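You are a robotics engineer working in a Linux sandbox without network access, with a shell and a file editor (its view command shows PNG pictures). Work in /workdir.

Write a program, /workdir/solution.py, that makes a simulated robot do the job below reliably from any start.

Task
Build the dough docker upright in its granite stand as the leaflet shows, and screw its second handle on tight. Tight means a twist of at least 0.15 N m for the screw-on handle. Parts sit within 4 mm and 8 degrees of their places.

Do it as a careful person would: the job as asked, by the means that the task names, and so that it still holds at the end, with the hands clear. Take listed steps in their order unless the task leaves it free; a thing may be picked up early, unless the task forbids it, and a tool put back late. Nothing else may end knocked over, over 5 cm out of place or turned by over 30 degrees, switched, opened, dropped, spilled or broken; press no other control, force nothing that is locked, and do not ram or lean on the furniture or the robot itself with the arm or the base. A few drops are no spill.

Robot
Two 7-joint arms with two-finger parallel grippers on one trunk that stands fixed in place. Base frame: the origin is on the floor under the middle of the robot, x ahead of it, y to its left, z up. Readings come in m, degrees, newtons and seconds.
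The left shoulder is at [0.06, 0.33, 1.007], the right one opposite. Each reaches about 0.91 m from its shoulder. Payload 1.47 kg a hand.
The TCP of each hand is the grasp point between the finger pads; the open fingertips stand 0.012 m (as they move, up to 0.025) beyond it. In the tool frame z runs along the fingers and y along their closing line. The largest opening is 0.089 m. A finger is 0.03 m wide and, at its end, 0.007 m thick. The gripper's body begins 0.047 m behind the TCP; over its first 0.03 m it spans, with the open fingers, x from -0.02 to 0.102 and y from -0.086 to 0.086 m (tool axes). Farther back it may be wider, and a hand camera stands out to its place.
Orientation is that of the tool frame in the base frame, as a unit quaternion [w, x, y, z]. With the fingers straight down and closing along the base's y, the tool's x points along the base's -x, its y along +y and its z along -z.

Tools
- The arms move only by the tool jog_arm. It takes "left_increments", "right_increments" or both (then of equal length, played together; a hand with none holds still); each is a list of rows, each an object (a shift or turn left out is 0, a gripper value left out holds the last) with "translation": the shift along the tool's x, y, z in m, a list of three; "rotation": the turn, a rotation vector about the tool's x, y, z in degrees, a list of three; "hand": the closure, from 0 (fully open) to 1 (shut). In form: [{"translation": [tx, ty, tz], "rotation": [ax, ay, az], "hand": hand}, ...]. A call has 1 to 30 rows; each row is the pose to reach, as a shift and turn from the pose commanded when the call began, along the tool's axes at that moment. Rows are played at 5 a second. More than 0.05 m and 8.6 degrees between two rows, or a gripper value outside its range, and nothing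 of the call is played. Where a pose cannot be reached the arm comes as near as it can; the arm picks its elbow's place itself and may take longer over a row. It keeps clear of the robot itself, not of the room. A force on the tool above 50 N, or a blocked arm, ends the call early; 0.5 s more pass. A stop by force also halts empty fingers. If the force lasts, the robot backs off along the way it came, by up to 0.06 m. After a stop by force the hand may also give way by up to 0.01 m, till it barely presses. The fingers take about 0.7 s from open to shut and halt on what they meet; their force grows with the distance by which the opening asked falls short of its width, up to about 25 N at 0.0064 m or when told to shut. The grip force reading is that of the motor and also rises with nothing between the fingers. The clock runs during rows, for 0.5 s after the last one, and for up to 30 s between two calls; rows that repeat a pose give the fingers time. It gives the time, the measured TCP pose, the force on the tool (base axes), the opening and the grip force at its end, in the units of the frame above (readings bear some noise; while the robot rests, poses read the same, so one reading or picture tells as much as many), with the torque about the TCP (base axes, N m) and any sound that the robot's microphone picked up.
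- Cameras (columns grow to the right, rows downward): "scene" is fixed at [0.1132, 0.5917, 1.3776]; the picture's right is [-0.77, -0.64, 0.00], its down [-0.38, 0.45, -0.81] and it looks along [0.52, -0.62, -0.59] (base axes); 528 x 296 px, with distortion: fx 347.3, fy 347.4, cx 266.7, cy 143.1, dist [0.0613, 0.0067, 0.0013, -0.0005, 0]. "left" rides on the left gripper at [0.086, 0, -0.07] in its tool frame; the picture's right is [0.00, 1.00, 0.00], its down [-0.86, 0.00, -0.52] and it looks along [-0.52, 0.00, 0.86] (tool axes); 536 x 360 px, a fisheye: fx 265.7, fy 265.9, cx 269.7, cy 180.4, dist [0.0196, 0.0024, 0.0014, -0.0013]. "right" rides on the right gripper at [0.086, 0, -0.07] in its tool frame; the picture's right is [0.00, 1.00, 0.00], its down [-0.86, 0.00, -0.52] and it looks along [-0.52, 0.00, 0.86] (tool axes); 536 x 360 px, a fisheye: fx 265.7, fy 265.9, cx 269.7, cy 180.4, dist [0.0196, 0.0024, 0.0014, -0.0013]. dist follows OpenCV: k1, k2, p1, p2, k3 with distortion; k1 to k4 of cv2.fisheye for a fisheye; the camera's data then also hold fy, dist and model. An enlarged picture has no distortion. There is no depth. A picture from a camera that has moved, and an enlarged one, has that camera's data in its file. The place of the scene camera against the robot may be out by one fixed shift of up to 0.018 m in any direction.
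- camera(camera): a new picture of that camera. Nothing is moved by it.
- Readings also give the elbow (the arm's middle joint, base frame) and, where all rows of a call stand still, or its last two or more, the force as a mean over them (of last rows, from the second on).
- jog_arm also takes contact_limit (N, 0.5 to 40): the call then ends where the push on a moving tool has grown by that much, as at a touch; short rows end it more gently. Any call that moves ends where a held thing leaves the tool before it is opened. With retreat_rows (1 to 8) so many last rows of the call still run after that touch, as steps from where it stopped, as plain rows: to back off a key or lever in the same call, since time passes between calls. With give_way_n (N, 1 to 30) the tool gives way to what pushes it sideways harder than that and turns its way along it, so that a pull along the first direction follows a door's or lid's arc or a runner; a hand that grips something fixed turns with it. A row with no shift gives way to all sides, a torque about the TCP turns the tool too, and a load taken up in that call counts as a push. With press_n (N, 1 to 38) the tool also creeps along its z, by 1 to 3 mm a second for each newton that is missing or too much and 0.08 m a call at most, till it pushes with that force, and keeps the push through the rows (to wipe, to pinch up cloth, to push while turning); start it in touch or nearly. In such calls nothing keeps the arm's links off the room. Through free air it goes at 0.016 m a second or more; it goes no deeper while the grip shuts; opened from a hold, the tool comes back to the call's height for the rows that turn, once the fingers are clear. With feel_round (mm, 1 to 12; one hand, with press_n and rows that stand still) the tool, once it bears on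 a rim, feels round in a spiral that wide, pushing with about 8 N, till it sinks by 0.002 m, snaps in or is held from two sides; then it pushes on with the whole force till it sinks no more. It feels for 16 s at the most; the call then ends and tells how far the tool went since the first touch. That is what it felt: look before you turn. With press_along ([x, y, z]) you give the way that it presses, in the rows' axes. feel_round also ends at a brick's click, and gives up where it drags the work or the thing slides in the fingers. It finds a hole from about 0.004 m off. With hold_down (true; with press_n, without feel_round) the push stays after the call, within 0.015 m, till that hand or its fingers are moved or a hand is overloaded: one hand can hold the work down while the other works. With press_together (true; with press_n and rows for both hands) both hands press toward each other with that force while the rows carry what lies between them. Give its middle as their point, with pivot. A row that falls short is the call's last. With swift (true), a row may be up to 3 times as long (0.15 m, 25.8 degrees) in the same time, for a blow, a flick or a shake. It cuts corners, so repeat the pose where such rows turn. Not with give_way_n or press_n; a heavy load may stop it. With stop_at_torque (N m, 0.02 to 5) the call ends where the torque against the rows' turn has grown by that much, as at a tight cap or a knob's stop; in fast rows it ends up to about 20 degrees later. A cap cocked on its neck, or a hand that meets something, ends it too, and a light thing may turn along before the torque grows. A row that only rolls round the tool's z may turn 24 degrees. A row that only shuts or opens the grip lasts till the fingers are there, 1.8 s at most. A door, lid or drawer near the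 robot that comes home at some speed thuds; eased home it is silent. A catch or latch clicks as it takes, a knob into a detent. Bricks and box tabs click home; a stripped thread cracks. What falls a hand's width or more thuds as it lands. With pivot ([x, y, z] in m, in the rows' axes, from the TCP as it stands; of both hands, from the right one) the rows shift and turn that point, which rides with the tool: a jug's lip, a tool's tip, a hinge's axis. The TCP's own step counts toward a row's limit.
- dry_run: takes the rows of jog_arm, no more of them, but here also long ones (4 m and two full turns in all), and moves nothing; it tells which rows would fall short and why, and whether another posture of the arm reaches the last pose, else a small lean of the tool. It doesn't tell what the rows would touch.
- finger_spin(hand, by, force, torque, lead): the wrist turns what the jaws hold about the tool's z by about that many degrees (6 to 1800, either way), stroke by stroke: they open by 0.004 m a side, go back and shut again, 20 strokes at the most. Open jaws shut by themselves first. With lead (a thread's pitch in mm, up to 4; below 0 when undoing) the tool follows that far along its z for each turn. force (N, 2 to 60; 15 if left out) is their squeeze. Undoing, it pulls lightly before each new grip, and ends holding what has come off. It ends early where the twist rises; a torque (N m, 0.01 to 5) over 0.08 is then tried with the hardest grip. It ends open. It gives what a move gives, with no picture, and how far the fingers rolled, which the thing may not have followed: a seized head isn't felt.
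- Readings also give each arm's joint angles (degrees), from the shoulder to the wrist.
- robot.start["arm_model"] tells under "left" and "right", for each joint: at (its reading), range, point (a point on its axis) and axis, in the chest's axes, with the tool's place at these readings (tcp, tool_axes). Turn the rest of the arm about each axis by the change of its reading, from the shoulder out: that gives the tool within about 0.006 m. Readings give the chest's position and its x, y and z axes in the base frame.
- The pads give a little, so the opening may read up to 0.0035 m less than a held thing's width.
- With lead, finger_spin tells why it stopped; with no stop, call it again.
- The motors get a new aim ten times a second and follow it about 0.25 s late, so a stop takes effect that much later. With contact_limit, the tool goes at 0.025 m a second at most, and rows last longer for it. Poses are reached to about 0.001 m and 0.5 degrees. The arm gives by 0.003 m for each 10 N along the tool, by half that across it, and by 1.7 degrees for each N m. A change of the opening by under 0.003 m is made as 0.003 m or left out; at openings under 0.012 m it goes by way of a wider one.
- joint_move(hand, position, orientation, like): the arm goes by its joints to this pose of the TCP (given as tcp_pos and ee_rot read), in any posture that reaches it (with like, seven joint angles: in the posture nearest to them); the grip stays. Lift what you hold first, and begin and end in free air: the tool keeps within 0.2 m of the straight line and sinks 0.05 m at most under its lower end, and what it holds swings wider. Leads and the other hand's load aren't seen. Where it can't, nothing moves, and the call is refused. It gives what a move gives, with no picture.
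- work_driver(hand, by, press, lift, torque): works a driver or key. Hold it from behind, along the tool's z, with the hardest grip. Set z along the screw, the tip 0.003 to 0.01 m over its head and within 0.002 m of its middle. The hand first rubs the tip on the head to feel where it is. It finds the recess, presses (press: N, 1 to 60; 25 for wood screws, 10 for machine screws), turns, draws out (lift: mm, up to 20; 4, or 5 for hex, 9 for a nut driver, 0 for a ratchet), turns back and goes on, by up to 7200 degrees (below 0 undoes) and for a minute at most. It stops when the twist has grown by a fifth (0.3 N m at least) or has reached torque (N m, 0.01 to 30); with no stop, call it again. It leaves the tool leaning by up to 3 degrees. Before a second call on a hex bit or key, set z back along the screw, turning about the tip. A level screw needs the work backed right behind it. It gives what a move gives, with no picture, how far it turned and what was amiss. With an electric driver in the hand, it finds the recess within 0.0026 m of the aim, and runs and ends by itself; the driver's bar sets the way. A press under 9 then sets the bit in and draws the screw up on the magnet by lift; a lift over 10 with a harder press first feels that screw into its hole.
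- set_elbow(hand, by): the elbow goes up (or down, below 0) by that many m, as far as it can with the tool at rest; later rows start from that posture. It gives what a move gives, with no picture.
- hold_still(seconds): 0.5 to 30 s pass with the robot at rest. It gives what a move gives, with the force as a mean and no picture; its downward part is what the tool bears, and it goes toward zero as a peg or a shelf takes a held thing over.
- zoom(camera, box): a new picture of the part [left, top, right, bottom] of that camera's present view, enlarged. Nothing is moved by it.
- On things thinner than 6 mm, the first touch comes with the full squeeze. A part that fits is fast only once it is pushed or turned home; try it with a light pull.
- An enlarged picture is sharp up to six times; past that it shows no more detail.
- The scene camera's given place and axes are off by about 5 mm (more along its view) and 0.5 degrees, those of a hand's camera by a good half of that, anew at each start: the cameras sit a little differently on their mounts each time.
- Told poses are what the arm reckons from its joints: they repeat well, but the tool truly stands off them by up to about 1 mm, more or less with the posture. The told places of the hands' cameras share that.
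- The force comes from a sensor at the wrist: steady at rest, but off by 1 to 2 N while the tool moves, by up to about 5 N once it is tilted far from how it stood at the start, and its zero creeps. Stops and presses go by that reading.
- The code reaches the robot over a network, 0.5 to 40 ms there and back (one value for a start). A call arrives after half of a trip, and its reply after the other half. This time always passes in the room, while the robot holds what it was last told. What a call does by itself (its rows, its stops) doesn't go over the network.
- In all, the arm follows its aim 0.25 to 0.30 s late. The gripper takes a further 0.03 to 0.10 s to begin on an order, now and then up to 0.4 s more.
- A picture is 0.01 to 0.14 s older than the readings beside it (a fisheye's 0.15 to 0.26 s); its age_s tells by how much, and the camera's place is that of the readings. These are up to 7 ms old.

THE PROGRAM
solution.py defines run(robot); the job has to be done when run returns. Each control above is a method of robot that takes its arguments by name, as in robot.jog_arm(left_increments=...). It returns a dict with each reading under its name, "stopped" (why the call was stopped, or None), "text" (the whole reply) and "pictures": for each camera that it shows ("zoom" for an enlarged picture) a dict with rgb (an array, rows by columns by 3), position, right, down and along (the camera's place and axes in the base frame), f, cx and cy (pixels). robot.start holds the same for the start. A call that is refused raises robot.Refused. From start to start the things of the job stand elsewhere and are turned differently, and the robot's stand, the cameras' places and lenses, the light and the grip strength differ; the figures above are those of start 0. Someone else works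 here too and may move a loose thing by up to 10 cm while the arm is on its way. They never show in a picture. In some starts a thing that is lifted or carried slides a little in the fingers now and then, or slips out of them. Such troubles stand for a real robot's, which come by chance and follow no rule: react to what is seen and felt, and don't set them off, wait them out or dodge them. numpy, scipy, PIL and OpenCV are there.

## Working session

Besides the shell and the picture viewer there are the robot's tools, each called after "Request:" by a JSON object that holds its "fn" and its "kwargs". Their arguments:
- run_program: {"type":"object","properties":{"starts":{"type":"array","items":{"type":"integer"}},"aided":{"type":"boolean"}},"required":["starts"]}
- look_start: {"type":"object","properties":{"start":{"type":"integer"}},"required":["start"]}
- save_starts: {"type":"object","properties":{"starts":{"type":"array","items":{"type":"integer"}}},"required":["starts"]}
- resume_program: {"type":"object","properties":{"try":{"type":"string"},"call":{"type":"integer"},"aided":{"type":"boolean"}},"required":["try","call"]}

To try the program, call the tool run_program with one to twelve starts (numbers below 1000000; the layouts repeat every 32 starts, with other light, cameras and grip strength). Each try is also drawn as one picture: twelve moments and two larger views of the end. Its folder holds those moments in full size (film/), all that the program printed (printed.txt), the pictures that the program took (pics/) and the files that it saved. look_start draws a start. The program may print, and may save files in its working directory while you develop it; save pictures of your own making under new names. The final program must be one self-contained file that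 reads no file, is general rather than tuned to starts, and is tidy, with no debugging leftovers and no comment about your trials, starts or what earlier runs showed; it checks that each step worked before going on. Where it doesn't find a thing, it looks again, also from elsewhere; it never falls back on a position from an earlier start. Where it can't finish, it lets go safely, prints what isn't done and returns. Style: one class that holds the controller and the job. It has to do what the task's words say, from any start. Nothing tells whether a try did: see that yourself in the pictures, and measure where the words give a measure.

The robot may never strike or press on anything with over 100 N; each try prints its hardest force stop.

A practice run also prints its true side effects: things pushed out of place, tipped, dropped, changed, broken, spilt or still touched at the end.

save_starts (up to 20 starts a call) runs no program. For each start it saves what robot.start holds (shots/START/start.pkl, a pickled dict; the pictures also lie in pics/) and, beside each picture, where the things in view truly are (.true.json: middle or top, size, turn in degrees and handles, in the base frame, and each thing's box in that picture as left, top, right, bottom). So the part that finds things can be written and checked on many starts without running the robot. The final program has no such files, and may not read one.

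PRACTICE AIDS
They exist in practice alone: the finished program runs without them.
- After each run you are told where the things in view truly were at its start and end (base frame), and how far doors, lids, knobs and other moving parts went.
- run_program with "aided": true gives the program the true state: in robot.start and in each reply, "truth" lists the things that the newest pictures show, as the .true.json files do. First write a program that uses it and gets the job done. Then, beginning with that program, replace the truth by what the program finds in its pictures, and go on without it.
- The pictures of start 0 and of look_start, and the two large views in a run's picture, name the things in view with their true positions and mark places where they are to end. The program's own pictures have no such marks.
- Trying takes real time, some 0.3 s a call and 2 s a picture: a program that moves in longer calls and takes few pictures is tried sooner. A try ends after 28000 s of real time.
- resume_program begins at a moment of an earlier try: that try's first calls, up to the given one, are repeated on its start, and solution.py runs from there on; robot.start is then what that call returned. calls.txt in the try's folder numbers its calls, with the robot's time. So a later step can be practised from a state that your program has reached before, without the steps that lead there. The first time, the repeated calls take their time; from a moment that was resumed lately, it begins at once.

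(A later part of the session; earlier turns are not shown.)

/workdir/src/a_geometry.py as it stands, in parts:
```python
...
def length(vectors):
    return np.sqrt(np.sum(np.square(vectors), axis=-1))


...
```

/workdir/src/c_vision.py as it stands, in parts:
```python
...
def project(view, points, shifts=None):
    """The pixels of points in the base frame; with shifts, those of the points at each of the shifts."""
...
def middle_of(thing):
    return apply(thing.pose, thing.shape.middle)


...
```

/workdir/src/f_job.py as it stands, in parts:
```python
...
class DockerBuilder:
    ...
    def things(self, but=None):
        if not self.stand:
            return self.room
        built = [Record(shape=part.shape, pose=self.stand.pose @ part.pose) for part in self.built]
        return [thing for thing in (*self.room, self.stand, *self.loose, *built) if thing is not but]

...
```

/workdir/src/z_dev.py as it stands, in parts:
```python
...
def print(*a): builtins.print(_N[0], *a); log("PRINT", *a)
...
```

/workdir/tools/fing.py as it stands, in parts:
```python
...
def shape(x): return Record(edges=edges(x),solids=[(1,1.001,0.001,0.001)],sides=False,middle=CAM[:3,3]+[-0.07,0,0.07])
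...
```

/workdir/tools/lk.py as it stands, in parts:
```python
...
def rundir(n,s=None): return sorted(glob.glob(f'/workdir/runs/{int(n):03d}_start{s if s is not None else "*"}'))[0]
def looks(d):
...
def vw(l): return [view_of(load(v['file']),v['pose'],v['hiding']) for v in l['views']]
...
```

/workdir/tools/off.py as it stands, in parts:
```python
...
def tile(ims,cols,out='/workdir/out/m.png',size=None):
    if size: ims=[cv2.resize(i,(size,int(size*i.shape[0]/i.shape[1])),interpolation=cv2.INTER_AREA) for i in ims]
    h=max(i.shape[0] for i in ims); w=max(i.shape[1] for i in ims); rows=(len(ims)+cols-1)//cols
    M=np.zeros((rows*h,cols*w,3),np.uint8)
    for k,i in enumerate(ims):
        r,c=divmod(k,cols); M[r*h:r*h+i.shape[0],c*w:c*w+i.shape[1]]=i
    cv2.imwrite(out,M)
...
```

Request:
{"fn": "run_program", "kwargs": {"starts": [1,2,3,4,5,7,8,9,12,13,14,15], "aided": true}}

```text
start 1: the program ran to its end; ended at 970 s after 569 calls; force stops 0; side effects: none; picture: runs/020_start1/film.png
truly, at the start (base frame, m): granite stand middle [0.642, 0.01, 0.761], turned 27.0 degrees; docker axle middle [0.725, -0.256, 0.853], turned 148.0 degrees; spiked wheel middle [0.455, 0.217, 0.752], turned 129.0 degrees; red spacer middle [0.605, -0.303, 0.752], turned -101.0 degrees; spiked wheel middle [0.49, 0.315, 0.752], turned -90.0 degrees; red spacer middle [0.449, -0.309, 0.752], turned 28.0 degrees; spiked wheel middle [0.424, 0.406, 0.751], turned -20.0 degrees; red spacer middle [0.506, -0.4, 0.752], turned -63.0 degrees; spiked wheel middle [0.55, 0.207, 0.752], turned -57.0 degrees; red spacer middle [0.591, -0.451, 0.75], turned 97.0 degrees; spiked wheel middle [0.566, 0.309, 0.752], turned 167.0 degrees; red spacer middle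 [0.634, -0.205, 0.752], turned -120.0 degrees; spiked wheel middle [0.524, 0.434, 0.752], turned 49.0 degrees; red spacer middle [0.595, -0.4, 0.752], turned 44.0 degrees; spiked wheel middle [0.67, 0.377, 0.752], turned -32.0 degrees; steel collar middle [0.433, -0.395, 0.752], turned -134.0 degrees
truly, at the end (base frame, m): granite stand middle [0.642, 0.01, 0.761], turned 27.0 degrees; docker axle middle [0.642, 0.01, 0.853], turned -156.0 degrees; spiked wheel middle [0.642, 0.01, 0.899], turned -155.0 degrees; red spacer middle [0.642, 0.009, 0.925], turned -149.0 degrees; spiked wheel middle [0.642, 0.009, 0.863], turned 175.0 degrees; red spacer middle [0.642, 0.01, 0.907], turned 54.0 degrees; spiked wheel middle [0.642, 0.009, 0.934], turned -5.0 degrees; red spacer middle [0.642, 0.009, 0.89], turned 51.0 degrees; spiked wheel middle [0.642, 0.01, 0.845], turned -125.0 degrees; red spacer middle [0.642, 0.01, 0.872], turned 151.0 degrees; spiked wheel middle [0.642, 0.01, 0.881], turned -123.0 degrees; red spacer middle [0.643, 0.009, 0.854], turned -38.0 degrees; spiked wheel middle [0.642, 0.01, 0.916], turned -65.0 degrees; red spacer middle [0.642, 0.009, 0.836], turned 134.0 degrees; spiked wheel middle [0.642, 0.009, 0.827], turned -128.0 degrees; steel collar middle [0.642, 0.01, 0.943], turned -14.0 degrees
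109 spiked wheel: the fingers didn't close on it

start 2: the program ran to its end; ended at 1116 s after 660 calls; force stops 0; side effects: none; picture: runs/020_start2/film.png
truly, at the start (base frame, m): granite stand middle [0.596, -0.088, 0.761], turned 72.0 degrees; docker axle middle [0.776, -0.398, 0.845], turned -115.0 degrees; spiked wheel middle [0.44, 0.187, 0.752], turned -57.0 degrees; red spacer middle [0.544, -0.368, 0.752], turned -178.0 degrees; spiked wheel middle [0.444, 0.294, 0.752], turned -30.0 degrees; red spacer middle [0.637, -0.352, 0.752], turned -36.0 degrees; spiked wheel middle [0.451, 0.394, 0.752], turned 138.0 degrees; red spacer middle [0.423, -0.466, 0.75], turned -82.0 degrees; spiked wheel middle [0.545, 0.185, 0.752], turned -179.0 degrees; red spacer middle [0.471, -0.383, 0.752], turned 171.0 degrees; spiked wheel middle [0.546, 0.267, 0.752], turned 21.0 degrees; red spacer middle [0.552, -0.247, 0.752], turned -51.0 degrees; spiked wheel middle [0.556, 0.401, 0.752], turned 11.0 degrees; red spacer middle [0.522, -0.466, 0.752], turned 45.0 degrees; spiked wheel middle [0.719, 0.222, 0.752], turned -130.0 degrees; steel collar middle [0.47, -0.239, 0.752], turned 4.0 degrees
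truly, at the end (base frame, m): granite stand middle [0.596, -0.088, 0.761], turned 72.0 degrees; docker axle middle [0.596, -0.088, 0.853], turned -111.0 degrees; spiked wheel middle [0.596, -0.088, 0.881], turned 6.0 degrees; spiked wheel middle [0.596, -0.088, 0.899], turned -51.0 degrees; spiked wheel middle [0.596, -0.088, 0.934], turned 9.0 degrees; spiked wheel middle [0.597, -0.088, 0.845], turned -106.0 degrees; spiked wheel middle [0.596, -0.088, 0.827], turned 65.0 degrees; spiked wheel middle [0.596, -0.088, 0.916], turned 129.0 degrees; spiked wheel middle [0.596, -0.088, 0.863], turned 171.0 degrees; steel collar middle [0.596, -0.088, 0.943], turned -15.0 degrees; screw-on handle middle [0.596, -0.088, 0.985], turned 173.0 degrees; parts board middle [0.59, -0.365, 0.759], turned -90.0 degrees; parts board middle [0.572, 0.268, 0.744], turned -92.0 degrees
272 red spacer: it left the fingers
328 spiked wheel: it left the fingers
382 red spacer: no hand could take it where it lay
459 steel collar: it left the fingers

start 3: the program ran to its end; ended at 1200 s after 665 calls; force stops 0; side effects: none; picture: runs/020_start3/film.png
truly, at the start (base frame, m): granite stand middle [0.705, -0.113, 0.761], turned -120.0 degrees; docker axle middle [0.893, -0.352, 0.845], turned 176.0 degrees; spiked wheel middle [0.525, 0.153, 0.751], turned -76.0 degrees; red spacer middle [0.552, -0.465, 0.752], turned 117.0 degrees; spiked wheel middle [0.621, 0.307, 0.752], turned -131.0 degrees; red spacer middle [0.538, -0.403, 0.752], turned 33.0 degrees; spiked wheel middle [0.525, 0.333, 0.751], turned -50.0 degrees; red spacer middle [0.678, -0.541, 0.752], turned -117.0 degrees; spiked wheel middle [0.702, 0.097, 0.752], turned -79.0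 degrees; red spacer middle [0.689, -0.279, 0.75], turned -70.0 degrees; spiked wheel middle [0.733, 0.198, 0.752], turned 13.0 degrees; red spacer middle [0.641, -0.371, 0.752], turned 83.0 degrees; spiked wheel middle [0.747, 0.312, 0.752], turned 3.0 degrees; red spacer middle [0.634, -0.468, 0.752], turned -169.0 degrees; spiked wheel middle [0.828, 0.17, 0.752], turned -165.0 degrees; steel collar middle [0.545, -0.55, 0.751], turned -173.0 degrees
truly, at the end (base frame, m): granite stand middle [0.705, -0.113, 0.761], turned -120.0 degrees; docker axle middle [0.706, -0.113, 0.853], turned 150.0 degrees; spiked wheel middle [0.66, -0.055, 0.767], turned 57.0 degrees; spiked wheel middle [0.706, -0.113, 0.845], turned -89.0 degrees; red spacer middle [0.705, -0.113, 0.926], turned 139.0 degrees; spiked wheel middle [0.705, -0.113, 0.917], turned -60.0 degrees; red spacer middle [0.705, -0.113, 0.908], turned -118.0 degrees; spiked wheel middle [0.706, -0.113, 0.863], turned -90.0 degrees; spiked wheel middle [0.705, -0.113, 0.827], turned -60.0 degrees; spiked wheel middle [0.706, -0.113, 0.881], turned 51.0 degrees; spiked wheel middle [0.705, -0.113, 0.899], turned 166.0 degrees; steel collar middle [0.545, -0.55, 0.751], turned -173.0 degrees; screw-on handle middle [0.762, -0.294, 0.762], turned 170.0 degrees; parts board middle [0.69, -0.415, 0.759], turned -90.0 degrees
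49 axle: it didn't go in
187 red spacer: the fingers didn't close on it
332 spiked wheel: it left the fingers
399 spiked wheel: it isn't where it was seen
424 spiked wheel: it isn't where it was seen
448 spiked wheel: it isn't where it was seen
475 spiked wheel: it isn't where it was seen
498 spiked wheel: it isn't where it was seen
521 spiked wheel: it isn't where it was seen
545 spiked wheel: it isn't where it was seen
568 spiked wheel: it isn't where it was seen
592 spiked wheel: it isn't where it was seen
616 spiked wheel: it isn't where it was seen
640 spiked wheel: it isn't where it was seen
664 spiked wheel: it isn't where it was seen
664 Not done (gave up on the spiked wheel). Still to go on: spiked wheel, steel collar, screw-on handle.
664 Not done: the screw-on handle isn't screwed down tight.

start 4: the program ran to its end; ended at 929 s after 549 calls; force stops 0; side effects: none; picture: runs/020_start4/film.png
truly, at the start (base frame, m): granite stand middle [0.562, 0.048, 0.761], turned 54.0 degrees; docker axle middle [0.771, -0.251, 0.845], turned -42.0 degrees; spiked wheel middle [0.557, 0.397, 0.752], turned -4.0 degrees; red spacer middle [0.453, -0.178, 0.752], turned -11.0 degrees; spiked wheel middle [0.477, 0.353, 0.752], turned -2.0 degrees; red spacer middle [0.437, -0.265, 0.752], turned 135.0 degrees; spiked wheel middle [0.452, 0.489, 0.752], turned 87.0 degrees; red spacer middle [0.614, -0.394, 0.752], turned 174.0 degrees; spiked wheel middle [0.565, 0.272, 0.752], turned -5.0 degrees; red spacer middle [0.492, -0.401, 0.75], turned 82.0 degrees; spiked wheel middle [0.64, 0.361, 0.752], turned 117.0 degrees; red spacer middle [0.637, -0.23, 0.752], turned 3.0 degrees; spiked wheel middle [0.527, 0.47, 0.752], turned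 -173.0 degrees; red spacer middle [0.488, -0.295, 0.752], turned 82.0 degrees; spiked wheel middle [0.697, 0.227, 0.75], turned 45.0 degrees; steel collar middle [0.599, -0.345, 0.752], turned 10.0 degrees
truly, at the end (base frame, m): granite stand middle [0.562, 0.048, 0.761], turned 54.0 degrees; docker axle middle [0.562, 0.048, 0.853], turned -39.0 degrees; spiked wheel middle [0.562, 0.048, 0.881], turned 54.0 degrees; spiked wheel middle [0.562, 0.048, 0.863], turned 52.0 degrees; red spacer middle [0.562, 0.048, 0.89], turned 153.0 degrees; spiked wheel middle [0.562, 0.048, 0.899], turned -38.0 degrees; red spacer middle [0.562, 0.047, 0.854], turned 155.0 degrees; spiked wheel middle [0.562, 0.048, 0.827], turned -103.0 degrees; red spacer middle [0.562, 0.048, 0.925], turned -115.0 degrees; spiked wheel middle [0.562, 0.048, 0.845], turned 22.0 degrees; red spacer middle [0.562, 0.048, 0.907], turned -35.0 degrees; spiked wheel middle [0.562, 0.048, 0.934], turned -129.0 degrees; spiked wheel middle [0.562, 0.048, 0.916], turned 52.0 degrees; steel collar middle [0.562, 0.048, 0.943], turned -20.0 degrees; screw-on handle middle [0.562, 0.048, 0.985], turned -52.0 degrees; parts board middle [0.59, 0.365, 0.744], turned -90.0 degrees
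396 screw-on handle: the fingers didn't close on it

start 5: the program ran to its end; ended at 930 s after 536 calls; force stops 0; side effects: none; picture: runs/020_start5/film.png
truly, at the start (base frame, m): granite stand middle [0.628, 0.057, 0.761], turned -56.0 degrees; docker axle middle [0.71, -0.196, 0.853], turned 98.0 degrees; spiked wheel middle [0.513, 0.236, 0.751], turned 92.0 degrees; red spacer middle [0.497, -0.344, 0.752], turned -93.0 degrees; spiked wheel middle [0.495, 0.362, 0.752], turned -112.0 degrees; red spacer middle [0.601, -0.208, 0.752], turned -28.0 degrees; spiked wheel middle [0.572, 0.483, 0.752], turned -26.0 degrees; red spacer middle [0.502, -0.389, 0.752], turned 93.0 degrees; spiked wheel middle [0.631, 0.255, 0.752], turned -110.0 degrees; red spacer middle [0.638, -0.399, 0.752], turned -54.0 degrees; spiked wheel middle [0.608, 0.392, 0.752], turned 63.0 degrees; red spacer middle [0.52, -0.134, 0.75], turned 125.0 degrees; spiked wheel middle [0.692, 0.479, 0.752], turned 142.0 degrees; red spacer middle [0.676, -0.297, 0.752], turned -72.0 degrees; spiked wheel middle [0.733, 0.342, 0.752], turned -144.0 degrees; steel collar middle [0.655, -0.226, 0.752], turned 78.0 degrees
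truly, at the end (base frame, m): granite stand middle [0.628, 0.057, 0.761], turned -56.0 degrees; docker axle middle [0.628, 0.057, 0.853], turned 121.0 degrees; spiked wheel middle [0.628, 0.058, 0.899], turned -179.0 degrees; red spacer middle [0.627, 0.057, 0.854], turned -144.0 degrees; spiked wheel middle [0.628, 0.058, 0.881], turned 150.0 degrees; red spacer middle [0.628, 0.058, 0.89], turned 61.0 degrees; spiked wheel middle [0.628, 0.057, 0.934], turned 30.0 degrees; red spacer middle [0.628, 0.057, 0.925], turned -153.0 degrees; spiked wheel middle [0.628, 0.057, 0.827], turned 173.0 degrees; red spacer middle [0.628, 0.057, 0.836], turned 47.0 degrees; spiked wheel middle [0.627, 0.058, 0.845], turned -27.0 degrees; red spacer middle [0.628, 0.058, 0.872], turned 97.0 degrees; spiked wheel middle [0.628, 0.057, 0.916], turned 60.0 degrees; red spacer middle [0.628, 0.058, 0.907], turned 0.0 degrees; spiked wheel middle [0.628, 0.058, 0.863], turned -119.0 degrees; steel collar middle [0.628, 0.057, 0.943], turned 30.0 degrees

start 7: the program ran to its end; ended at 1053 s after 590 calls; force stops 0; side effects: none; picture: runs/020_start7/film.png
truly, at the start (base frame, m): granite stand middle [0.532, 0.076, 0.761], turned 90.0 degrees; docker axle middle [0.644, -0.143, 0.853], turned -45.0 degrees; spiked wheel middle [0.386, 0.246, 0.752], turned -177.0 degrees; red spacer middle [0.382, -0.271, 0.752], turned 143.0 degrees; spiked wheel middle [0.403, 0.356, 0.752], turned -122.0 degrees; red spacer middle [0.518, -0.186, 0.752], turned -16.0 degrees; spiked wheel middle [0.376, 0.478, 0.751], turned 104.0 degrees; red spacer middle [0.584, -0.163, 0.752], turned -34.0 degrees; spiked wheel middle [0.521, 0.23, 0.751], turned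 -44.0 degrees; red spacer middle [0.577, -0.251, 0.752], turned -4.0 degrees; spiked wheel middle [0.544, 0.332, 0.752], turned -134.0 degrees; red spacer middle [0.438, -0.341, 0.752], turned -180.0 degrees; spiked wheel middle [0.523, 0.481, 0.752], turned 4.0 degrees; red spacer middle [0.376, -0.189, 0.752], turned 87.0 degrees; spiked wheel middle [0.641, 0.318, 0.752], turned 151.0 degrees; steel collar middle [0.494, -0.402, 0.744], turned 151.0 degrees
truly, at the end (base frame, m): granite stand middle [0.532, 0.076, 0.761], turned 90.0 degrees; docker axle middle [0.532, 0.076, 0.853], turned 92.0 degrees; spiked wheel middle [0.533, 0.075, 0.899], turned -149.0 degrees; red spacer middle [0.532, 0.076, 0.89], turned 134.0 degrees; spiked wheel middle [0.532, 0.075, 0.917], turned -150.0 degrees; spiked wheel middle [0.51, 0.031, 0.786], turned -128.0 degrees; red spacer middle [0.533, 0.076, 0.872], turned -72.0 degrees; spiked wheel middle [0.532, 0.076, 0.863], turned 60.0 degrees; red spacer middle [0.532, 0.076, 0.926], turned 108.0 degrees; spiked wheel middle [0.532, 0.075, 0.845], turned -58.0 degrees; red spacer middle [0.532, 0.076, 0.908], turned -44.0 degrees; spiked wheel middle [0.532, 0.075, 0.881], turned 56.0 degrees; spiked wheel middle [0.533, 0.076, 0.827], turned -137.0 degrees; steel collar middle [0.494, -0.402, 0.744], turned 151.0 degrees; screw-on handle middle [0.723, -0.238, 0.758], turned 1.0 degrees; parts board middle [0.54, 0.365, 0.744], turned -90.0 degrees
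48 axle: it didn't go in
55 axle: it didn't go in
62 axle: it didn't go in
89 spiked wheel: it can't be lined up with its place
360 spiked wheel: it left the fingers
396 spiked wheel: it left the fingers
421 spiked wheel: it isn't where it was seen
445 spiked wheel: it isn't where it was seen
469 spiked wheel: it isn't where it was seen
493 spiked wheel: it isn't where it was seen
517 spiked wheel: it isn't where it was seen
541 spiked wheel: it isn't where it was seen
565 spiked wheel: it isn't where it was seen
589 spiked wheel: it isn't where it was seen
589 Not done (gave up on the spiked wheel). Still to go on: spiked wheel, steel collar, screw-on handle.
589 Not done: the screw-on handle isn't screwed down tight.

start 8: the program ran to its end; ended at 880 s after 514 calls; force stops 0; side effects: none; picture: runs/020_start8/film.png
truly, at the start (base frame, m): granite stand middle [0.644, 0.013, 0.761], turned 106.0 degrees; docker axle middle [0.776, -0.213, 0.853], turned 67.0 degrees; spiked wheel middle [0.471, 0.21, 0.75], turned -67.0 degrees; red spacer middle [0.595, -0.412, 0.752], turned 144.0 degrees; spiked wheel middle [0.508, 0.33, 0.752], turned -4.0 degrees; red spacer middle [0.618, -0.312, 0.752], turned 67.0 degrees; spiked wheel middle [0.604, 0.411, 0.752], turned -120.0 degrees; red spacer middle [0.505, -0.437, 0.752], turned 163.0 degrees; spiked wheel middle [0.617, 0.229, 0.752], turned -168.0 degrees; red spacer middle [0.695, -0.406, 0.752], turned 74.0 degrees; spiked wheel middle [0.64, 0.315, 0.752], turned -90.0 degrees; red spacer middle [0.528, -0.37, 0.752], turned -140.0 degrees; spiked wheel middle [0.702, 0.417, 0.752], turned 11.0 degrees; red spacer middle [0.472, -0.255, 0.75], turned -146.0 degrees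; spiked wheel middle [0.742, 0.316, 0.752], turned 81.0 degrees; steel collar middle [0.559, -0.266, 0.752], turned -99.0 degrees
truly, at the end (base frame, m): granite stand middle [0.644, 0.013, 0.761], turned 106.0 degrees; docker axle middle [0.644, 0.013, 0.853], turned 103.0 degrees; spiked wheel middle [0.645, 0.014, 0.934], turned -166.0 degrees; red spacer middle [0.644, 0.013, 0.854], turned 105.0 degrees; spiked wheel middle [0.644, 0.014, 0.916], turned 43.0 degrees; red spacer middle [0.644, 0.013, 0.89], turned 27.0 degrees; spiked wheel middle [0.644, 0.013, 0.881], turned 133.0 degrees; red spacer middle [0.644, 0.014, 0.907], turned -75.0 degrees; spiked wheel middle [0.644, 0.014, 0.827], turned 106.0 degrees; red spacer middle [0.644, 0.014, 0.925], turned 81.0 degrees; spiked wheel middle [0.644, 0.014, 0.845], turned -43.0 degrees; red spacer middle [0.645, 0.014, 0.872], turned -26.0 degrees; spiked wheel middle [0.644, 0.014, 0.899], turned -75.0 degrees; red spacer middle [0.645, 0.013, 0.836], turned -44.0 degrees; spiked wheel middle [0.644, 0.013, 0.863], turned 17.0 degrees; steel collar middle [0.645, 0.013, 0.943], turned -3.0 degrees

start 9: the program ran to its end; ended at 1015 s after 576 calls; force stops 0; side effects: none; picture: runs/020_start9/film.png
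truly, at the start (base frame, m): granite stand middle [0.688, 0.095, 0.761], turned 144.0 degrees; docker axle middle [0.801, -0.009, 0.758], turned -85.0 degrees; spiked wheel middle [0.596, 0.249, 0.752], turned -180.0 degrees; red spacer middle [0.584, -0.215, 0.752], turned 56.0 degrees; spiked wheel middle [0.528, 0.354, 0.752], turned 92.0 degrees; red spacer middle [0.736, -0.313, 0.752], turned -27.0 degrees; spiked wheel middle [0.55, 0.462, 0.752], turned 129.0 degrees; red spacer middle [0.586, -0.292, 0.752], turned 160.0 degrees; spiked wheel middle [0.708, 0.275, 0.752], turned -97.0 degrees; red spacer middle [0.523, -0.207, 0.75], turned 57.0 degrees; spiked wheel middle [0.673, 0.351, 0.752], turned -93.0 degrees; red spacer middle [0.649, -0.323, 0.752], turned -113.0 degrees; spiked wheel middle [0.706, 0.47, 0.752], turned 177.0 degrees; red spacer middle [0.727, -0.255, 0.752], turned 43.0 degrees; spiked wheel middle [0.786, 0.445, 0.752], turned -141.0 degrees; steel collar middle [0.688, -0.4, 0.751], turned -100.0 degrees
truly, at the end (base frame, m): granite stand middle [0.688, 0.095, 0.761], turned 144.0 degrees; docker axle middle [0.688, 0.095, 0.853], turned -129.0 degrees; spiked wheel middle [0.689, 0.096, 0.863], turned 79.0 degrees; red spacer middle [0.688, 0.096, 0.907], turned 76.0 degrees; spiked wheel middle [0.688, 0.096, 0.881], turned 139.0 degrees; red spacer middle [0.689, 0.096, 0.854], turned 25.0 degrees; spiked wheel middle [0.688, 0.096, 0.934], turned 170.0 degrees; red spacer middle [0.689, 0.096, 0.925], turned -99.0 degrees; spiked wheel middle [0.689, 0.096, 0.845], turned -67.0 degrees; red spacer middle [0.689, 0.096, 0.836], turned -161.0 degrees; spiked wheel middle [0.689, 0.095, 0.827], turned 170.0 degrees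; red spacer middle [0.688, 0.096, 0.872], turned -148.0 degrees; spiked wheel middle [0.688, 0.096, 0.899], turned 82.0 degrees; red spacer middle [0.688, 0.096, 0.89], turned 124.0 degrees; spiked wheel middle [0.688, 0.095, 0.916], turned 171.0 degrees; steel collar middle [0.688, 0.095, 0.943], turned -11.0 degrees
374 screw-on handle: the arm was held up

start 12: the program ran to its end; ended at 881 s after 521 calls; force stops 0; side effects: none; picture: runs/020_start12/film.png
truly, at the start (base frame, m): granite stand middle [0.552, -0.066, 0.761], turned 167.0 degrees; docker axle middle [0.797, -0.358, 0.845], turned -112.0 degrees; spiked wheel middle [0.5, 0.14, 0.752], turned -104.0 degrees; red spacer middle [0.501, -0.477, 0.752], turned -169.0 degrees; spiked wheel middle [0.428, 0.279, 0.752], turned 7.0 degrees; red spacer middle [0.482, -0.332, 0.752], turned 9.0 degrees; spiked wheel middle [0.445, 0.366, 0.752], turned -99.0 degrees; red spacer middle [0.552, -0.467, 0.752], turned 100.0 degrees; spiked wheel middle [0.59, 0.153, 0.752], turned -143.0 degrees; red spacer middle [0.571, -0.303, 0.752], turned 158.0 degrees; spiked wheel middle [0.59, 0.265, 0.752], turned -90.0 degrees; red spacer middle [0.543, -0.229, 0.75], turned -112.0 degrees; spiked wheel middle [0.59, 0.353, 0.752], turned -90.0 degrees; red spacer middle [0.428, -0.249, 0.752], turned -101.0 degrees; spiked wheel middle [0.702, 0.364, 0.752], turned 156.0 degrees; steel collar middle [0.598, -0.411, 0.752], turned -56.0 degrees
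truly, at the end (base frame, m): granite stand middle [0.552, -0.066, 0.761], turned 167.0 degrees; docker axle middle [0.552, -0.066, 0.853], turned -106.0 degrees; spiked wheel middle [0.552, -0.066, 0.881], turned 167.0 degrees; red spacer middle [0.552, -0.065, 0.907], turned 158.0 degrees; spiked wheel middle [0.552, -0.065, 0.934], turned -104.0 degrees; red spacer middle [0.553, -0.066, 0.854], turned -49.0 degrees; spiked wheel middle [0.552, -0.066, 0.916], turned -44.0 degrees; red spacer middle [0.552, -0.065, 0.89], turned 65.0 degrees; spiked wheel middle [0.552, -0.065, 0.827], turned 138.0 degrees; red spacer middle [0.552, -0.066, 0.925], turned -95.0 degrees; spiked wheel middle [0.552, -0.066, 0.863], turned 167.0 degrees; red spacer middle [0.551, -0.065, 0.836], turned 179.0 degrees; spiked wheel middle [0.552, -0.066, 0.899], turned -45.0 degrees; red spacer middle [0.552, -0.066, 0.872], turned -49.0 degrees; spiked wheel middle [0.552, -0.065, 0.845], turned 74.0 degrees; steel collar middle [0.552, -0.065, 0.943], turned 53.0 degrees

start 13: the program ran to its end; ended at 1055 s after 623 calls; force stops 0; side effects: none; picture: runs/020_start13/film.png
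truly, at the start (base frame, m): granite stand middle [0.641, -0.038, 0.761], turned 93.0 degrees; docker axle middle [0.799, -0.307, 0.845], turned 119.0 degrees; spiked wheel middle [0.424, 0.19, 0.751], turned -90.0 degrees; red spacer middle [0.643, -0.35, 0.752], turned 75.0 degrees; spiked wheel middle [0.428, 0.333, 0.752], turned 1.0 degrees; red spacer middle [0.422, -0.179, 0.744], turned 127.0 degrees; spiked wheel middle [0.439, 0.416, 0.752], turned 1.0 degrees; red spacer middle [0.558, -0.204, 0.751], turned -168.0 degrees; spiked wheel middle [0.544, 0.2, 0.752], turned -52.0 degrees; red spacer middle [0.615, -0.198, 0.75], turned 66.0 degrees; spiked wheel middle [0.561, 0.358, 0.752], turned 179.0 degrees; red spacer middle [0.476, -0.246, 0.752], turned 18.0 degrees; spiked wheel middle [0.622, 0.443, 0.752], turned 83.0 degrees; red spacer middle [0.622, -0.301, 0.752], turned 177.0 degrees; spiked wheel middle [0.715, 0.372, 0.752], turned 34.0 degrees; steel collar middle [0.453, -0.418, 0.752], turned -98.0 degrees
truly, at the end (base frame, m): granite stand middle [0.641, -0.038, 0.761], turned 92.0 degrees; docker axle middle [0.641, -0.038, 0.853], turned 179.0 degrees; spiked wheel middle [0.641, -0.038, 0.899], turned 120.0 degrees; spiked wheel middle [0.641, -0.037, 0.916], turned 1.0 degrees; red spacer middle [0.642, -0.038, 0.907], turned -142.0 degrees; spiked wheel middle [0.641, -0.037, 0.934], turned 31.0 degrees; spiked wheel middle [0.642, -0.038, 0.845], turned -142.0 degrees; spiked wheel middle [0.641, -0.038, 0.863], turned -152.0 degrees; spiked wheel middle [0.641, -0.037, 0.881], turned 93.0 degrees; red spacer middle [0.641, -0.038, 0.925], turned 155.0 degrees; spiked wheel middle [0.641, -0.038, 0.827], turned -57.0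 degrees; steel collar middle [0.641, -0.038, 0.943], turned -132.0 degrees; screw-on handle middle [0.641, -0.038, 0.985], turned 180.0 degrees; parts board middle [0.578, -0.337, 0.759], turned -89.0 degrees; parts board middle [0.59, 0.315, 0.744], turned -90.0 degrees
225 red spacer: it didn't go in
359 steel collar: it left the fingers
435 screw-on handle: the fingers didn't close on it
470 screw-on handle: it left the fingers

start 14: the program ran to its end; ended at 1274 s after 709 calls; force stops 0; side effects: none; picture: runs/020_start14/film.png
truly, at the start (base frame, m): granite stand middle [0.644, -0.179, 0.761], turned -125.0 degrees; docker axle middle [0.793, -0.575, 0.853], turned 81.0 degrees; spiked wheel middle [0.53, 0.057, 0.752], turned -88.0 degrees; red spacer middle [0.545, -0.325, 0.749], turned 40.0 degrees; spiked wheel middle [0.544, 0.146, 0.752], turned -142.0 degrees; red spacer middle [0.539, -0.403, 0.752], turned -154.0 degrees; spiked wheel middle [0.48, 0.249, 0.752], turned 68.0 degrees; red spacer middle [0.643, -0.452, 0.752], turned -128.0 degrees; spiked wheel middle [0.631, 0.043, 0.752], turned -31.0 degrees; red spacer middle [0.478, -0.543, 0.752], turned -25.0 degrees; spiked wheel middle [0.681, 0.139, 0.752], turned 137.0 degrees; red spacer middle [0.68, -0.598, 0.751], turned -7.0 degrees; spiked wheel middle [0.65, 0.236, 0.752], turned -154.0 degrees; red spacer middle [0.574, -0.475, 0.752], turned -66.0 degrees; spiked wheel middle [0.781, 0.17, 0.752], turned 142.0 degrees; steel collar middle [0.562, -0.593, 0.752], turned 137.0 degrees
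truly, at the end (base frame, m): granite stand middle [0.644, -0.179, 0.761], turned -125.0 degrees; docker axle middle [0.644, -0.179, 0.853], turned 141.0 degrees; spiked wheel middle [0.645, -0.179, 0.916], turned 170.0 degrees; spiked wheel middle [0.644, -0.179, 0.881], turned 137.0 degrees; red spacer middle [0.645, -0.179, 0.925], turned -52.0 degrees; spiked wheel middle [0.645, -0.179, 0.827], turned 48.0 degrees; spiked wheel middle [0.644, -0.179, 0.863], turned -42.0 degrees; spiked wheel middle [0.644, -0.179, 0.845], turned 81.0 degrees; spiked wheel middle [0.644, -0.179, 0.934], turned -9.0 degrees; spiked wheel middle [0.644, -0.179, 0.899], turned 171.0 degrees; steel collar middle [0.644, -0.179, 0.943], turned 108.0 degrees; screw-on handle middle [0.644, -0.179, 0.985], turned -175.0 degrees; parts board middle [0.64, -0.465, 0.759], turned -90.0 degrees
48 axle: it didn't go in
74 spiked wheel: it left the fingers
88 spiked wheel: it isn't in its place
122 spiked wheel: it left the fingers
155 spiked wheel: it left the fingers
188 spiked wheel: the fingers didn't close on it
469 red spacer: it isn't where it was seen

start 15: the program ran to its end; ended at 1075 s after 610 calls; force stops 0; side effects: none; picture: runs/020_start15/film.png
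truly, at the start (base frame, m): granite stand middle [0.729, 0.024, 0.761], turned -1.0 degrees; docker axle middle [0.82, -0.31, 0.845], turned -102.0 degrees; spiked wheel middle [0.527, 0.203, 0.752], turned 90.0 degrees; red spacer middle [0.582, -0.326, 0.752], turned -76.0 degrees; spiked wheel middle [0.49, 0.309, 0.752], turned -14.0 degrees; red spacer middle [0.473, -0.255, 0.75], turned -107.0 degrees; spiked wheel middle [0.567, 0.397, 0.752], turned -86.0 degrees; red spacer middle [0.529, -0.428, 0.752], turned -73.0 degrees; spiked wheel middle [0.644, 0.177, 0.75], turned -119.0 degrees; red spacer middle [0.486, -0.202, 0.752], turned -1.0 degrees; spiked wheel middle [0.703, 0.309, 0.752], turned -5.0 degrees; red spacer middle [0.694, -0.264, 0.752], turned 151.0 degrees; spiked wheel middle [0.688, 0.42, 0.752], turned -21.0 degrees; red spacer middle [0.691, -0.349, 0.752], turned 119.0 degrees; spiked wheel middle [0.727, 0.197, 0.752], turned 9.0 degrees; steel collar middle [0.627, -0.394, 0.752], turned -120.0 degrees
truly, at the end (base frame, m): granite stand middle [0.729, 0.024, 0.761], turned -1.0 degrees; docker axle middle [0.729, 0.024, 0.853], turned -94.0 degrees; spiked wheel middle [0.729, 0.025, 0.827], turned -179.0 degrees; red spacer middle [0.73, 0.025, 0.89], turned 21.0 degrees; spiked wheel middle [0.729, 0.025, 0.916], turned 55.0 degrees; red spacer middle [0.728, 0.025, 0.836], turned -6.0 degrees; spiked wheel middle [0.728, 0.025, 0.899], turned -34.0 degrees; red spacer middle [0.729, 0.024, 0.872], turned 31.0 degrees; spiked wheel middle [0.729, 0.025, 0.934], turned -66.0 degrees; red spacer middle [0.729, 0.025, 0.854], turned -14.0 degrees; spiked wheel middle [0.729, 0.025, 0.845], turned 28.0 degrees; red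 spacer middle [0.729, 0.025, 0.907], turned -109.0 degrees; spiked wheel middle [0.729, 0.025, 0.863], turned -90.0 degrees; red spacer middle [0.729, 0.025, 0.925], turned -153.0 degrees; spiked wheel middle [0.729, 0.025, 0.881], turned -33.0 degrees; steel collar middle [0.729, 0.025, 0.943], turned -17.0 degrees
176 red spacer: the fingers didn't close on it
449 screw-on handle: the fingers didn't close on it
```

```bash
cd /workdir; for s in 1 2 4 5 8 9 12 13 14 15; do echo "$s: $(grep -c turn_down runs/020_start$s/log.txt) $(grep turn_down runs/020_start$s/log.txt | tail -2 | cut -c15-45 | tr '\n' '|')"; done; for s in 2 3 7 13 14; do echo "== $s"; grep -B3 "left the fingers" runs/020_start$s/log.txt | sed -e 's/q \[[^]]*\]//' -e "s/{'like[^}]*}//" | cut -c1-210; done
```

```text
1: 24 twist 0.25 borne 10 tight False|twist 0.70 borne 14 tight True |
2: 24 twist 0.31 borne 12 tight False|twist 0.76 borne 20 tight True |
4: 24 twist 0.20 borne 4 tight False |twist 0.67 borne 8 tight True c|
5: 24 twist 0.24 borne 6 tight False |twist 0.68 borne 14 tight True |
8: 24 twist 0.32 borne 8 tight False |twist 0.67 borne 14 tight True |
9: 24 twist 0.23 borne 6 tight False |twist 0.93 borne 14 tight True |
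12: 24 twist 0.29 borne 8 tight False |twist 0.68 borne 14 tight True |
13: 24 twist 0.30 borne 8 tight False |twist 0.52 borne 14 tight True |
14: 24 twist 0.26 borne 6 tight False |twist 0.77 borne 14 tight True |
15: 24 twist 0.28 borne 14 tight False|twist 0.83 borne 20 tight True |
== 2
271 jog_arm r {'n': 2} t 435.8 [0.5179, -0.4717, 0.8367]  w 0.0296 F [-0.2, 0.3, -0.2] Tz -0.01 
  > plan_delivery final True cost 0.21 place [ 0.5951 -0.089   0.9065]  cpu 0.4
272 joint_move r  t 439.3 [0.5709, -0.1858, 0.9633]  w 0.0 F [-0.9, 4.0, 1.2] Tz -0.1 STOP stopped (right hand): the held thing left the tool; the commanded pose is now the measured one heard: thud
PRINT red spacer: it left the fingers
--
327 jog_arm l {'n': 2} t 534.9 [0.5549, 0.4102, 0.8337]  w 0.0544 F [0.2, 0.4, -0.3] Tz 0.0 
  > plan_delivery final True cost 0.01 place [ 0.5945 -0.0893  0.9155]  cpu 0.2
328 joint_move l  t 537.7 [0.6188, 0.1884, 0.9085]  w 0.0 F [0.4, -3.1, -2.3] Tz 0.04 STOP stopped (left hand): the held thing left the tool; the commanded pose is now the measured one heard: thud
PRINT spiked wheel: it left the fingers
--
457 jog_arm r {'contact_limit': 5, 'n': 8} t 760.5 [0.4699, -0.2378, 0.7775]  w 0.0476 F [-0.3, 0.1, 0.1] Tz 0.01 
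458 jog_arm r {'n': 1, 'hand': 1.0} t 761.6 [0.4698, -0.2378, 0.7774]  w 0.0316 F [-0.2, 0.2, 0.2] Tz 0.01 
459 jog_arm r {'n': 2} t 762.7 [0.4677, -0.2324, 0.8372]  w 0.0 F [-0.6, 0.0, 0.1] Tz 0.03 STOP stopped in row 2 (right hand): the held thing left the tool; the commanded pose is now the measured one
PRINT steel collar: it left the fingers
== 3
331 jog_arm r {'n': 2} t 555.7 [0.5167, 0.1507, 0.8336]  w 0.0545 F [-0.1, 0.7, 1.0] Tz -0.02 
  > plan_delivery final True cost 0.01 place [ 0.7046 -0.1125  0.9155]  cpu 0.2
332 joint_move r  t 558.9 [0.6443, -0.0572, 0.964]  w 0.0 F [-0.8, -1.1, 2.7] Tz -0.02 STOP stopped (right hand): the held thing left the tool; the commanded pose is now the measured one
PRINT spiked wheel: it left the fingers
== 7
359 jog_arm l {'n': 2} t 576.8 [0.3682, 0.4781, 0.8335]  w 0.0543 F [0.0, -0.2, -0.1] Tz 0.0 
  > plan_delivery final True cost 0.03 place [0.5315 0.0753 0.9335]  cpu 0.2
360 joint_move l  t 580.0 [0.5018, 0.2272, 0.943]  w 0.0 F [-1.9, -3.1, 1.3] Tz 0.01 STOP stopped (left hand): the held thing left the tool; the commanded pose is now the measured one heard: thud
PRINT spiked wheel: it left the fingers
--
  > plan_delivery final True cost 0.03 place [0.5325 0.0765 0.9335]  cpu 0.2
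395 joint_move l  t 644.8 [0.5179, 0.2897, 1.0869]  w 0.0543 F [-0.1, 0.1, 0.0] Tz 0.01 
396 joint_move l  t 646.4 [0.4885, 0.0882, 0.9964]  w 0.0 F [-0.1, 0.5, 0.1] Tz -0.01 STOP stopped (left hand): the held thing left the tool; the commanded pose is now the measured one heard: thud
PRINT spiked wheel: it left the fingers
== 13
357 jog_arm r {'contact_limit': 5, 'n': 8} t 576.5 [0.4539, -0.4161, 0.7771]  w 0.0472 F [-0.3, -0.3, 0.4] Tz 0.0 
358 jog_arm r {'n': 1, 'hand': 1.0} t 577.4 [0.4539, -0.4161, 0.7771]  w 0.0316 F [-0.2, -0.4, 0.4] Tz -0.01 
359 jog_arm r {'n': 2} t 578.4 [0.4539, -0.4106, 0.8368]  w 0.0 F [-0.5, -0.4, 0.5] Tz 0.01 STOP stopped in row 2 (right hand): the held thing left the tool; the commanded pose is now the measured one
PRINT steel collar: it left the fingers
--
468 jog_arm r {'contact_limit': 5, 'n': 8} t 772.3 [0.5041, 0.0722, 0.8061]  w 0.046 F [-0.3, -0.6, 0.4] Tz -0.03 
469 jog_arm r {'n': 1, 'hand': 1.0} t 773.5 [0.5042, 0.0721, 0.8063]  w 0.026 F [-0.1, -0.7, 0.7] Tz -0.02 
470 jog_arm r {'n': 2} t 774.6 [0.5064, 0.0697, 0.8658]  w 0.0 F [-0.4, -0.5, 0.5] Tz -0.03 STOP stopped in row 2 (right hand): the held thing left the tool; the commanded pose is now the measured one
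PRINT screw-on handle: it left the fingers
== 14
    in_fingers spiked wheel [ 0.6075 -0.1523  0.9752] sup 0.81 tilt 0.0 hd -35.0 ERR [ 0.5 -0.3  0.2] T0 Y115.0
    level_fit axle [ 0.6444 -0.1786  0.8532] sup 0.49 tilt 0.0 hd 84.7 ERR [0.4 0.4 0.2] T0 Y147.0
74 jog_arm l {'n': 2} t 137.0 [0.6434, -0.1776, 0.9981]  w 0.03 F [-0.6, -0.9, -0.5] Tz 0.07 STOP stopped in row 2 (left hand): the held thing left the tool; the commanded pose is now the measured one
PRINT spiked wheel: it left the fingers
--
121 jog_arm r {'n': 2} t 220.9 [0.5256, 0.0599, 0.8342]  w 0.0543 F [-0.2, 0.7, 0.1] Tz 0.01 
  > plan_delivery final True cost 0.01 place [ 0.6442 -0.1777  0.8985]  cpu 0.3
122 joint_move r  t 223.8 [0.5779, -0.056, 0.9203]  w 0.0 F [-3.0, 2.5, -2.2] Tz 0.04 STOP stopped (right hand): the held thing left the tool; the commanded pose is now the measured one heard: thud
PRINT spiked wheel: it left the fingers
--
153 jog_arm r {'contact_limit': 5, 'n': 8} t 288.9 [0.6301, 0.0424, 0.7745]  w 0.0697 F [0.0, -0.2, 0.2] Tz -0.01 
154 jog_arm r {'n': 1, 'hand': 1.0} t 290.4 [0.6302, 0.0424, 0.7749]  w 0.0543 F [0.0, -0.2, 0.1] Tz -0.01 
155 jog_arm r {'n': 2} t 291.8 [0.6286, 0.0381, 0.8341]  w 0.0 F [0.1, 0.0, 0.3] Tz -0.01 STOP stopped in row 2 (right hand): the held thing left the tool; the commanded pose is now the measured one
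PRINT spiked wheel: it left the fingers
```

View /workdir/runs/020_start3/film.png

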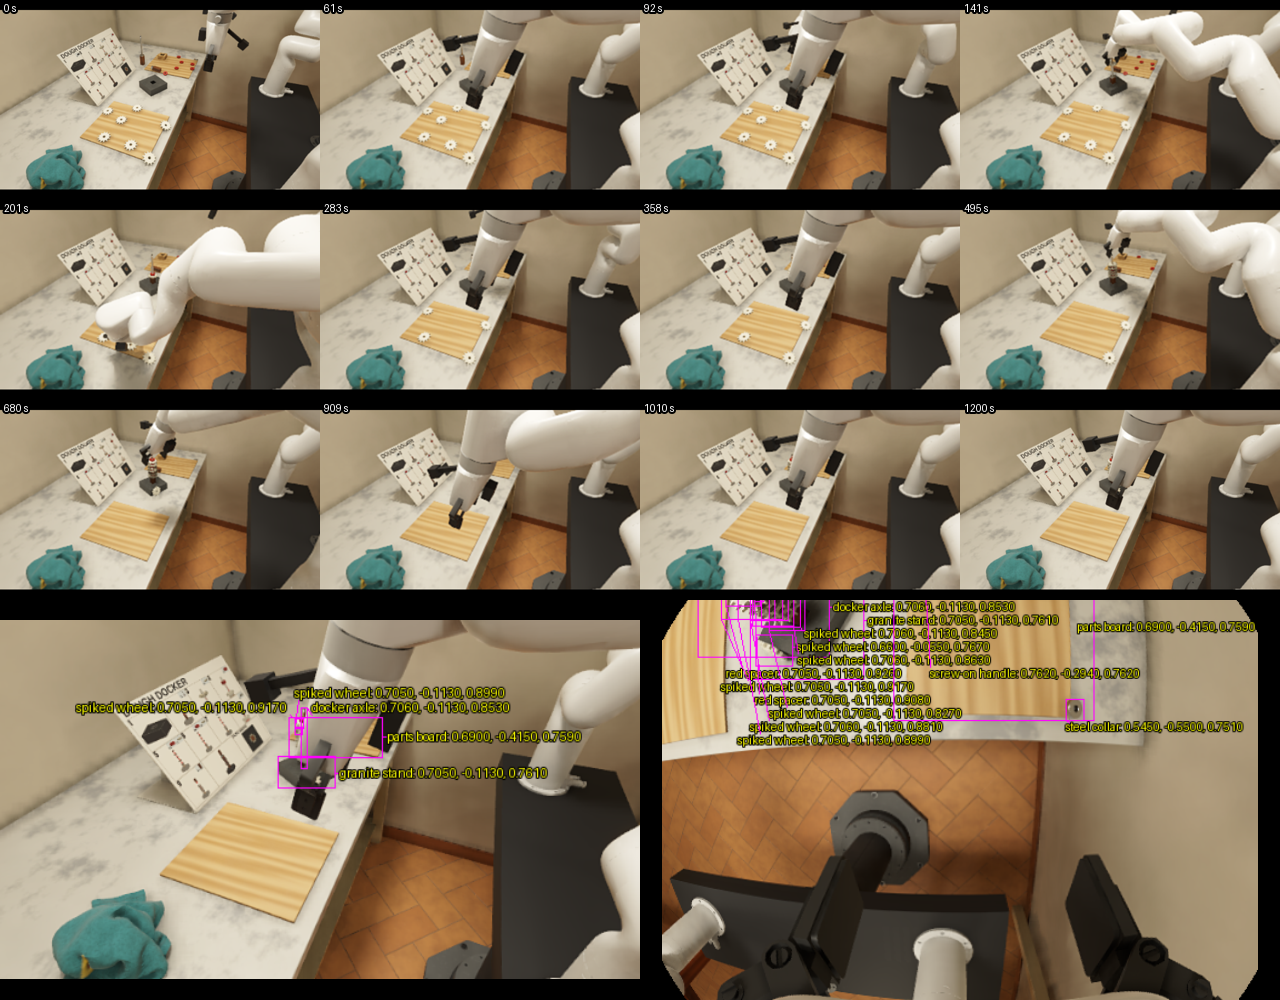

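```bash
cd /workdir/tools; python - <<'E'
from t9 import *
ims=[]
for s,p in ((3,(0.66,-0.055,0.767)),(7,(0.51,0.031,0.786))):
    L=looks(rundir(20,s)); S=[l for l in L if l['kind']=='scene_in']
    l=S[-3]
    print([(t.shape.name,middle_of(t).round(3).tolist(),round(t.support,2)) for t in things(l)[5:]])
    tr=l['truth']; tr=tr['things'] if isinstance(tr,dict) else tr
    for k in L[::-1]:
        tr=k['truth']; tr=tr['things'] if isinstance(tr,dict) else tr
        x=[t for t in tr or [] if length(np.array(t['centre'])-p)<0.004]
        if x: print(x[0]); break
    for v in vw(l):
        u=project(v,np.array([p]))[0].astype(int); im=np.pad(v.rgb.astype(np.uint8)[...,::-1],((300,300),(300,300),(0,0)))
        u=np.clip(u,-200,700); c=im[u[1]+300-60:u[1]+360,u[0]+240:u[0]+360]
        ims.append(cv2.resize(c,(300,300),interpolation=cv2.INTER_CUBIC) if c.size else np.zeros((300,300,3),np.uint8))
tile(ims,6)
E
```

```text
[('granite stand', [0.705, -0.112, 0.761], 0.6), ('screw-on handle', [0.756, -0.291, 0.761], 0.64), ('screw-on handle', [0.812, 0.108, 0.755], 0.33), ('screw-on handle', [0.763, -0.119, 0.756], 0.32), ('spiked wheel', [1.004, -0.19, 0.752], 0.38), ('spiked wheel', [0.536, -0.528, 0.745], 0.3), ('spiked wheel', [0.809, -0.524, 0.752], 0.3), ('spiked wheel', [0.734, 0.469, 0.749], 0.3), ('steel collar', [0.546, -0.546, 0.751], 0.55), ('steel collar', [0.845, 0.409, 0.749], 0.4), ('steel collar', [0.789, 0.414, 0.75], 0.38), ('steel collar', [0.707, 0.506, 0.748], 0.37)]
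{'name': 'spiked wheel', 'centre': [0.66, -0.055, 0.767], 'size': [0.056, 0.056, 0.009], 'yaw': 57.0, 'tilt': 103, 'foot_top_z': [0.733, 0.802]}
[('granite stand', [0.532, 0.076, 0.761], 0.66), ('screw-on handle', [0.717, -0.238, 0.758], 0.71), ('screw-on handle', [0.338, 0.612, 0.785], 0.43), ('screw-on handle', [0.474, 0.041, 0.76], 0.34), ('spiked wheel', [0.593, 0.591, 0.747], 0.42), ('spiked wheel', [0.515, 0.016, 0.755], 0.33), ('spiked wheel', [0.583, 0.656, 0.749], 0.3), ('steel collar', [0.496, -0.4, 0.75], 0.56), ('steel collar', [0.58, 0.624, 0.749], 0.44), ('steel collar', [0.557, 0.657, 0.748], 0.42)]
{'name': 'spiked wheel', 'centre': [0.51, 0.031, 0.786], 'size': [0.056, 0.056, 0.009], 'yaw': -128.0, 'tilt': 180, 'foot_top_z': [0.782, 0.791]}
```

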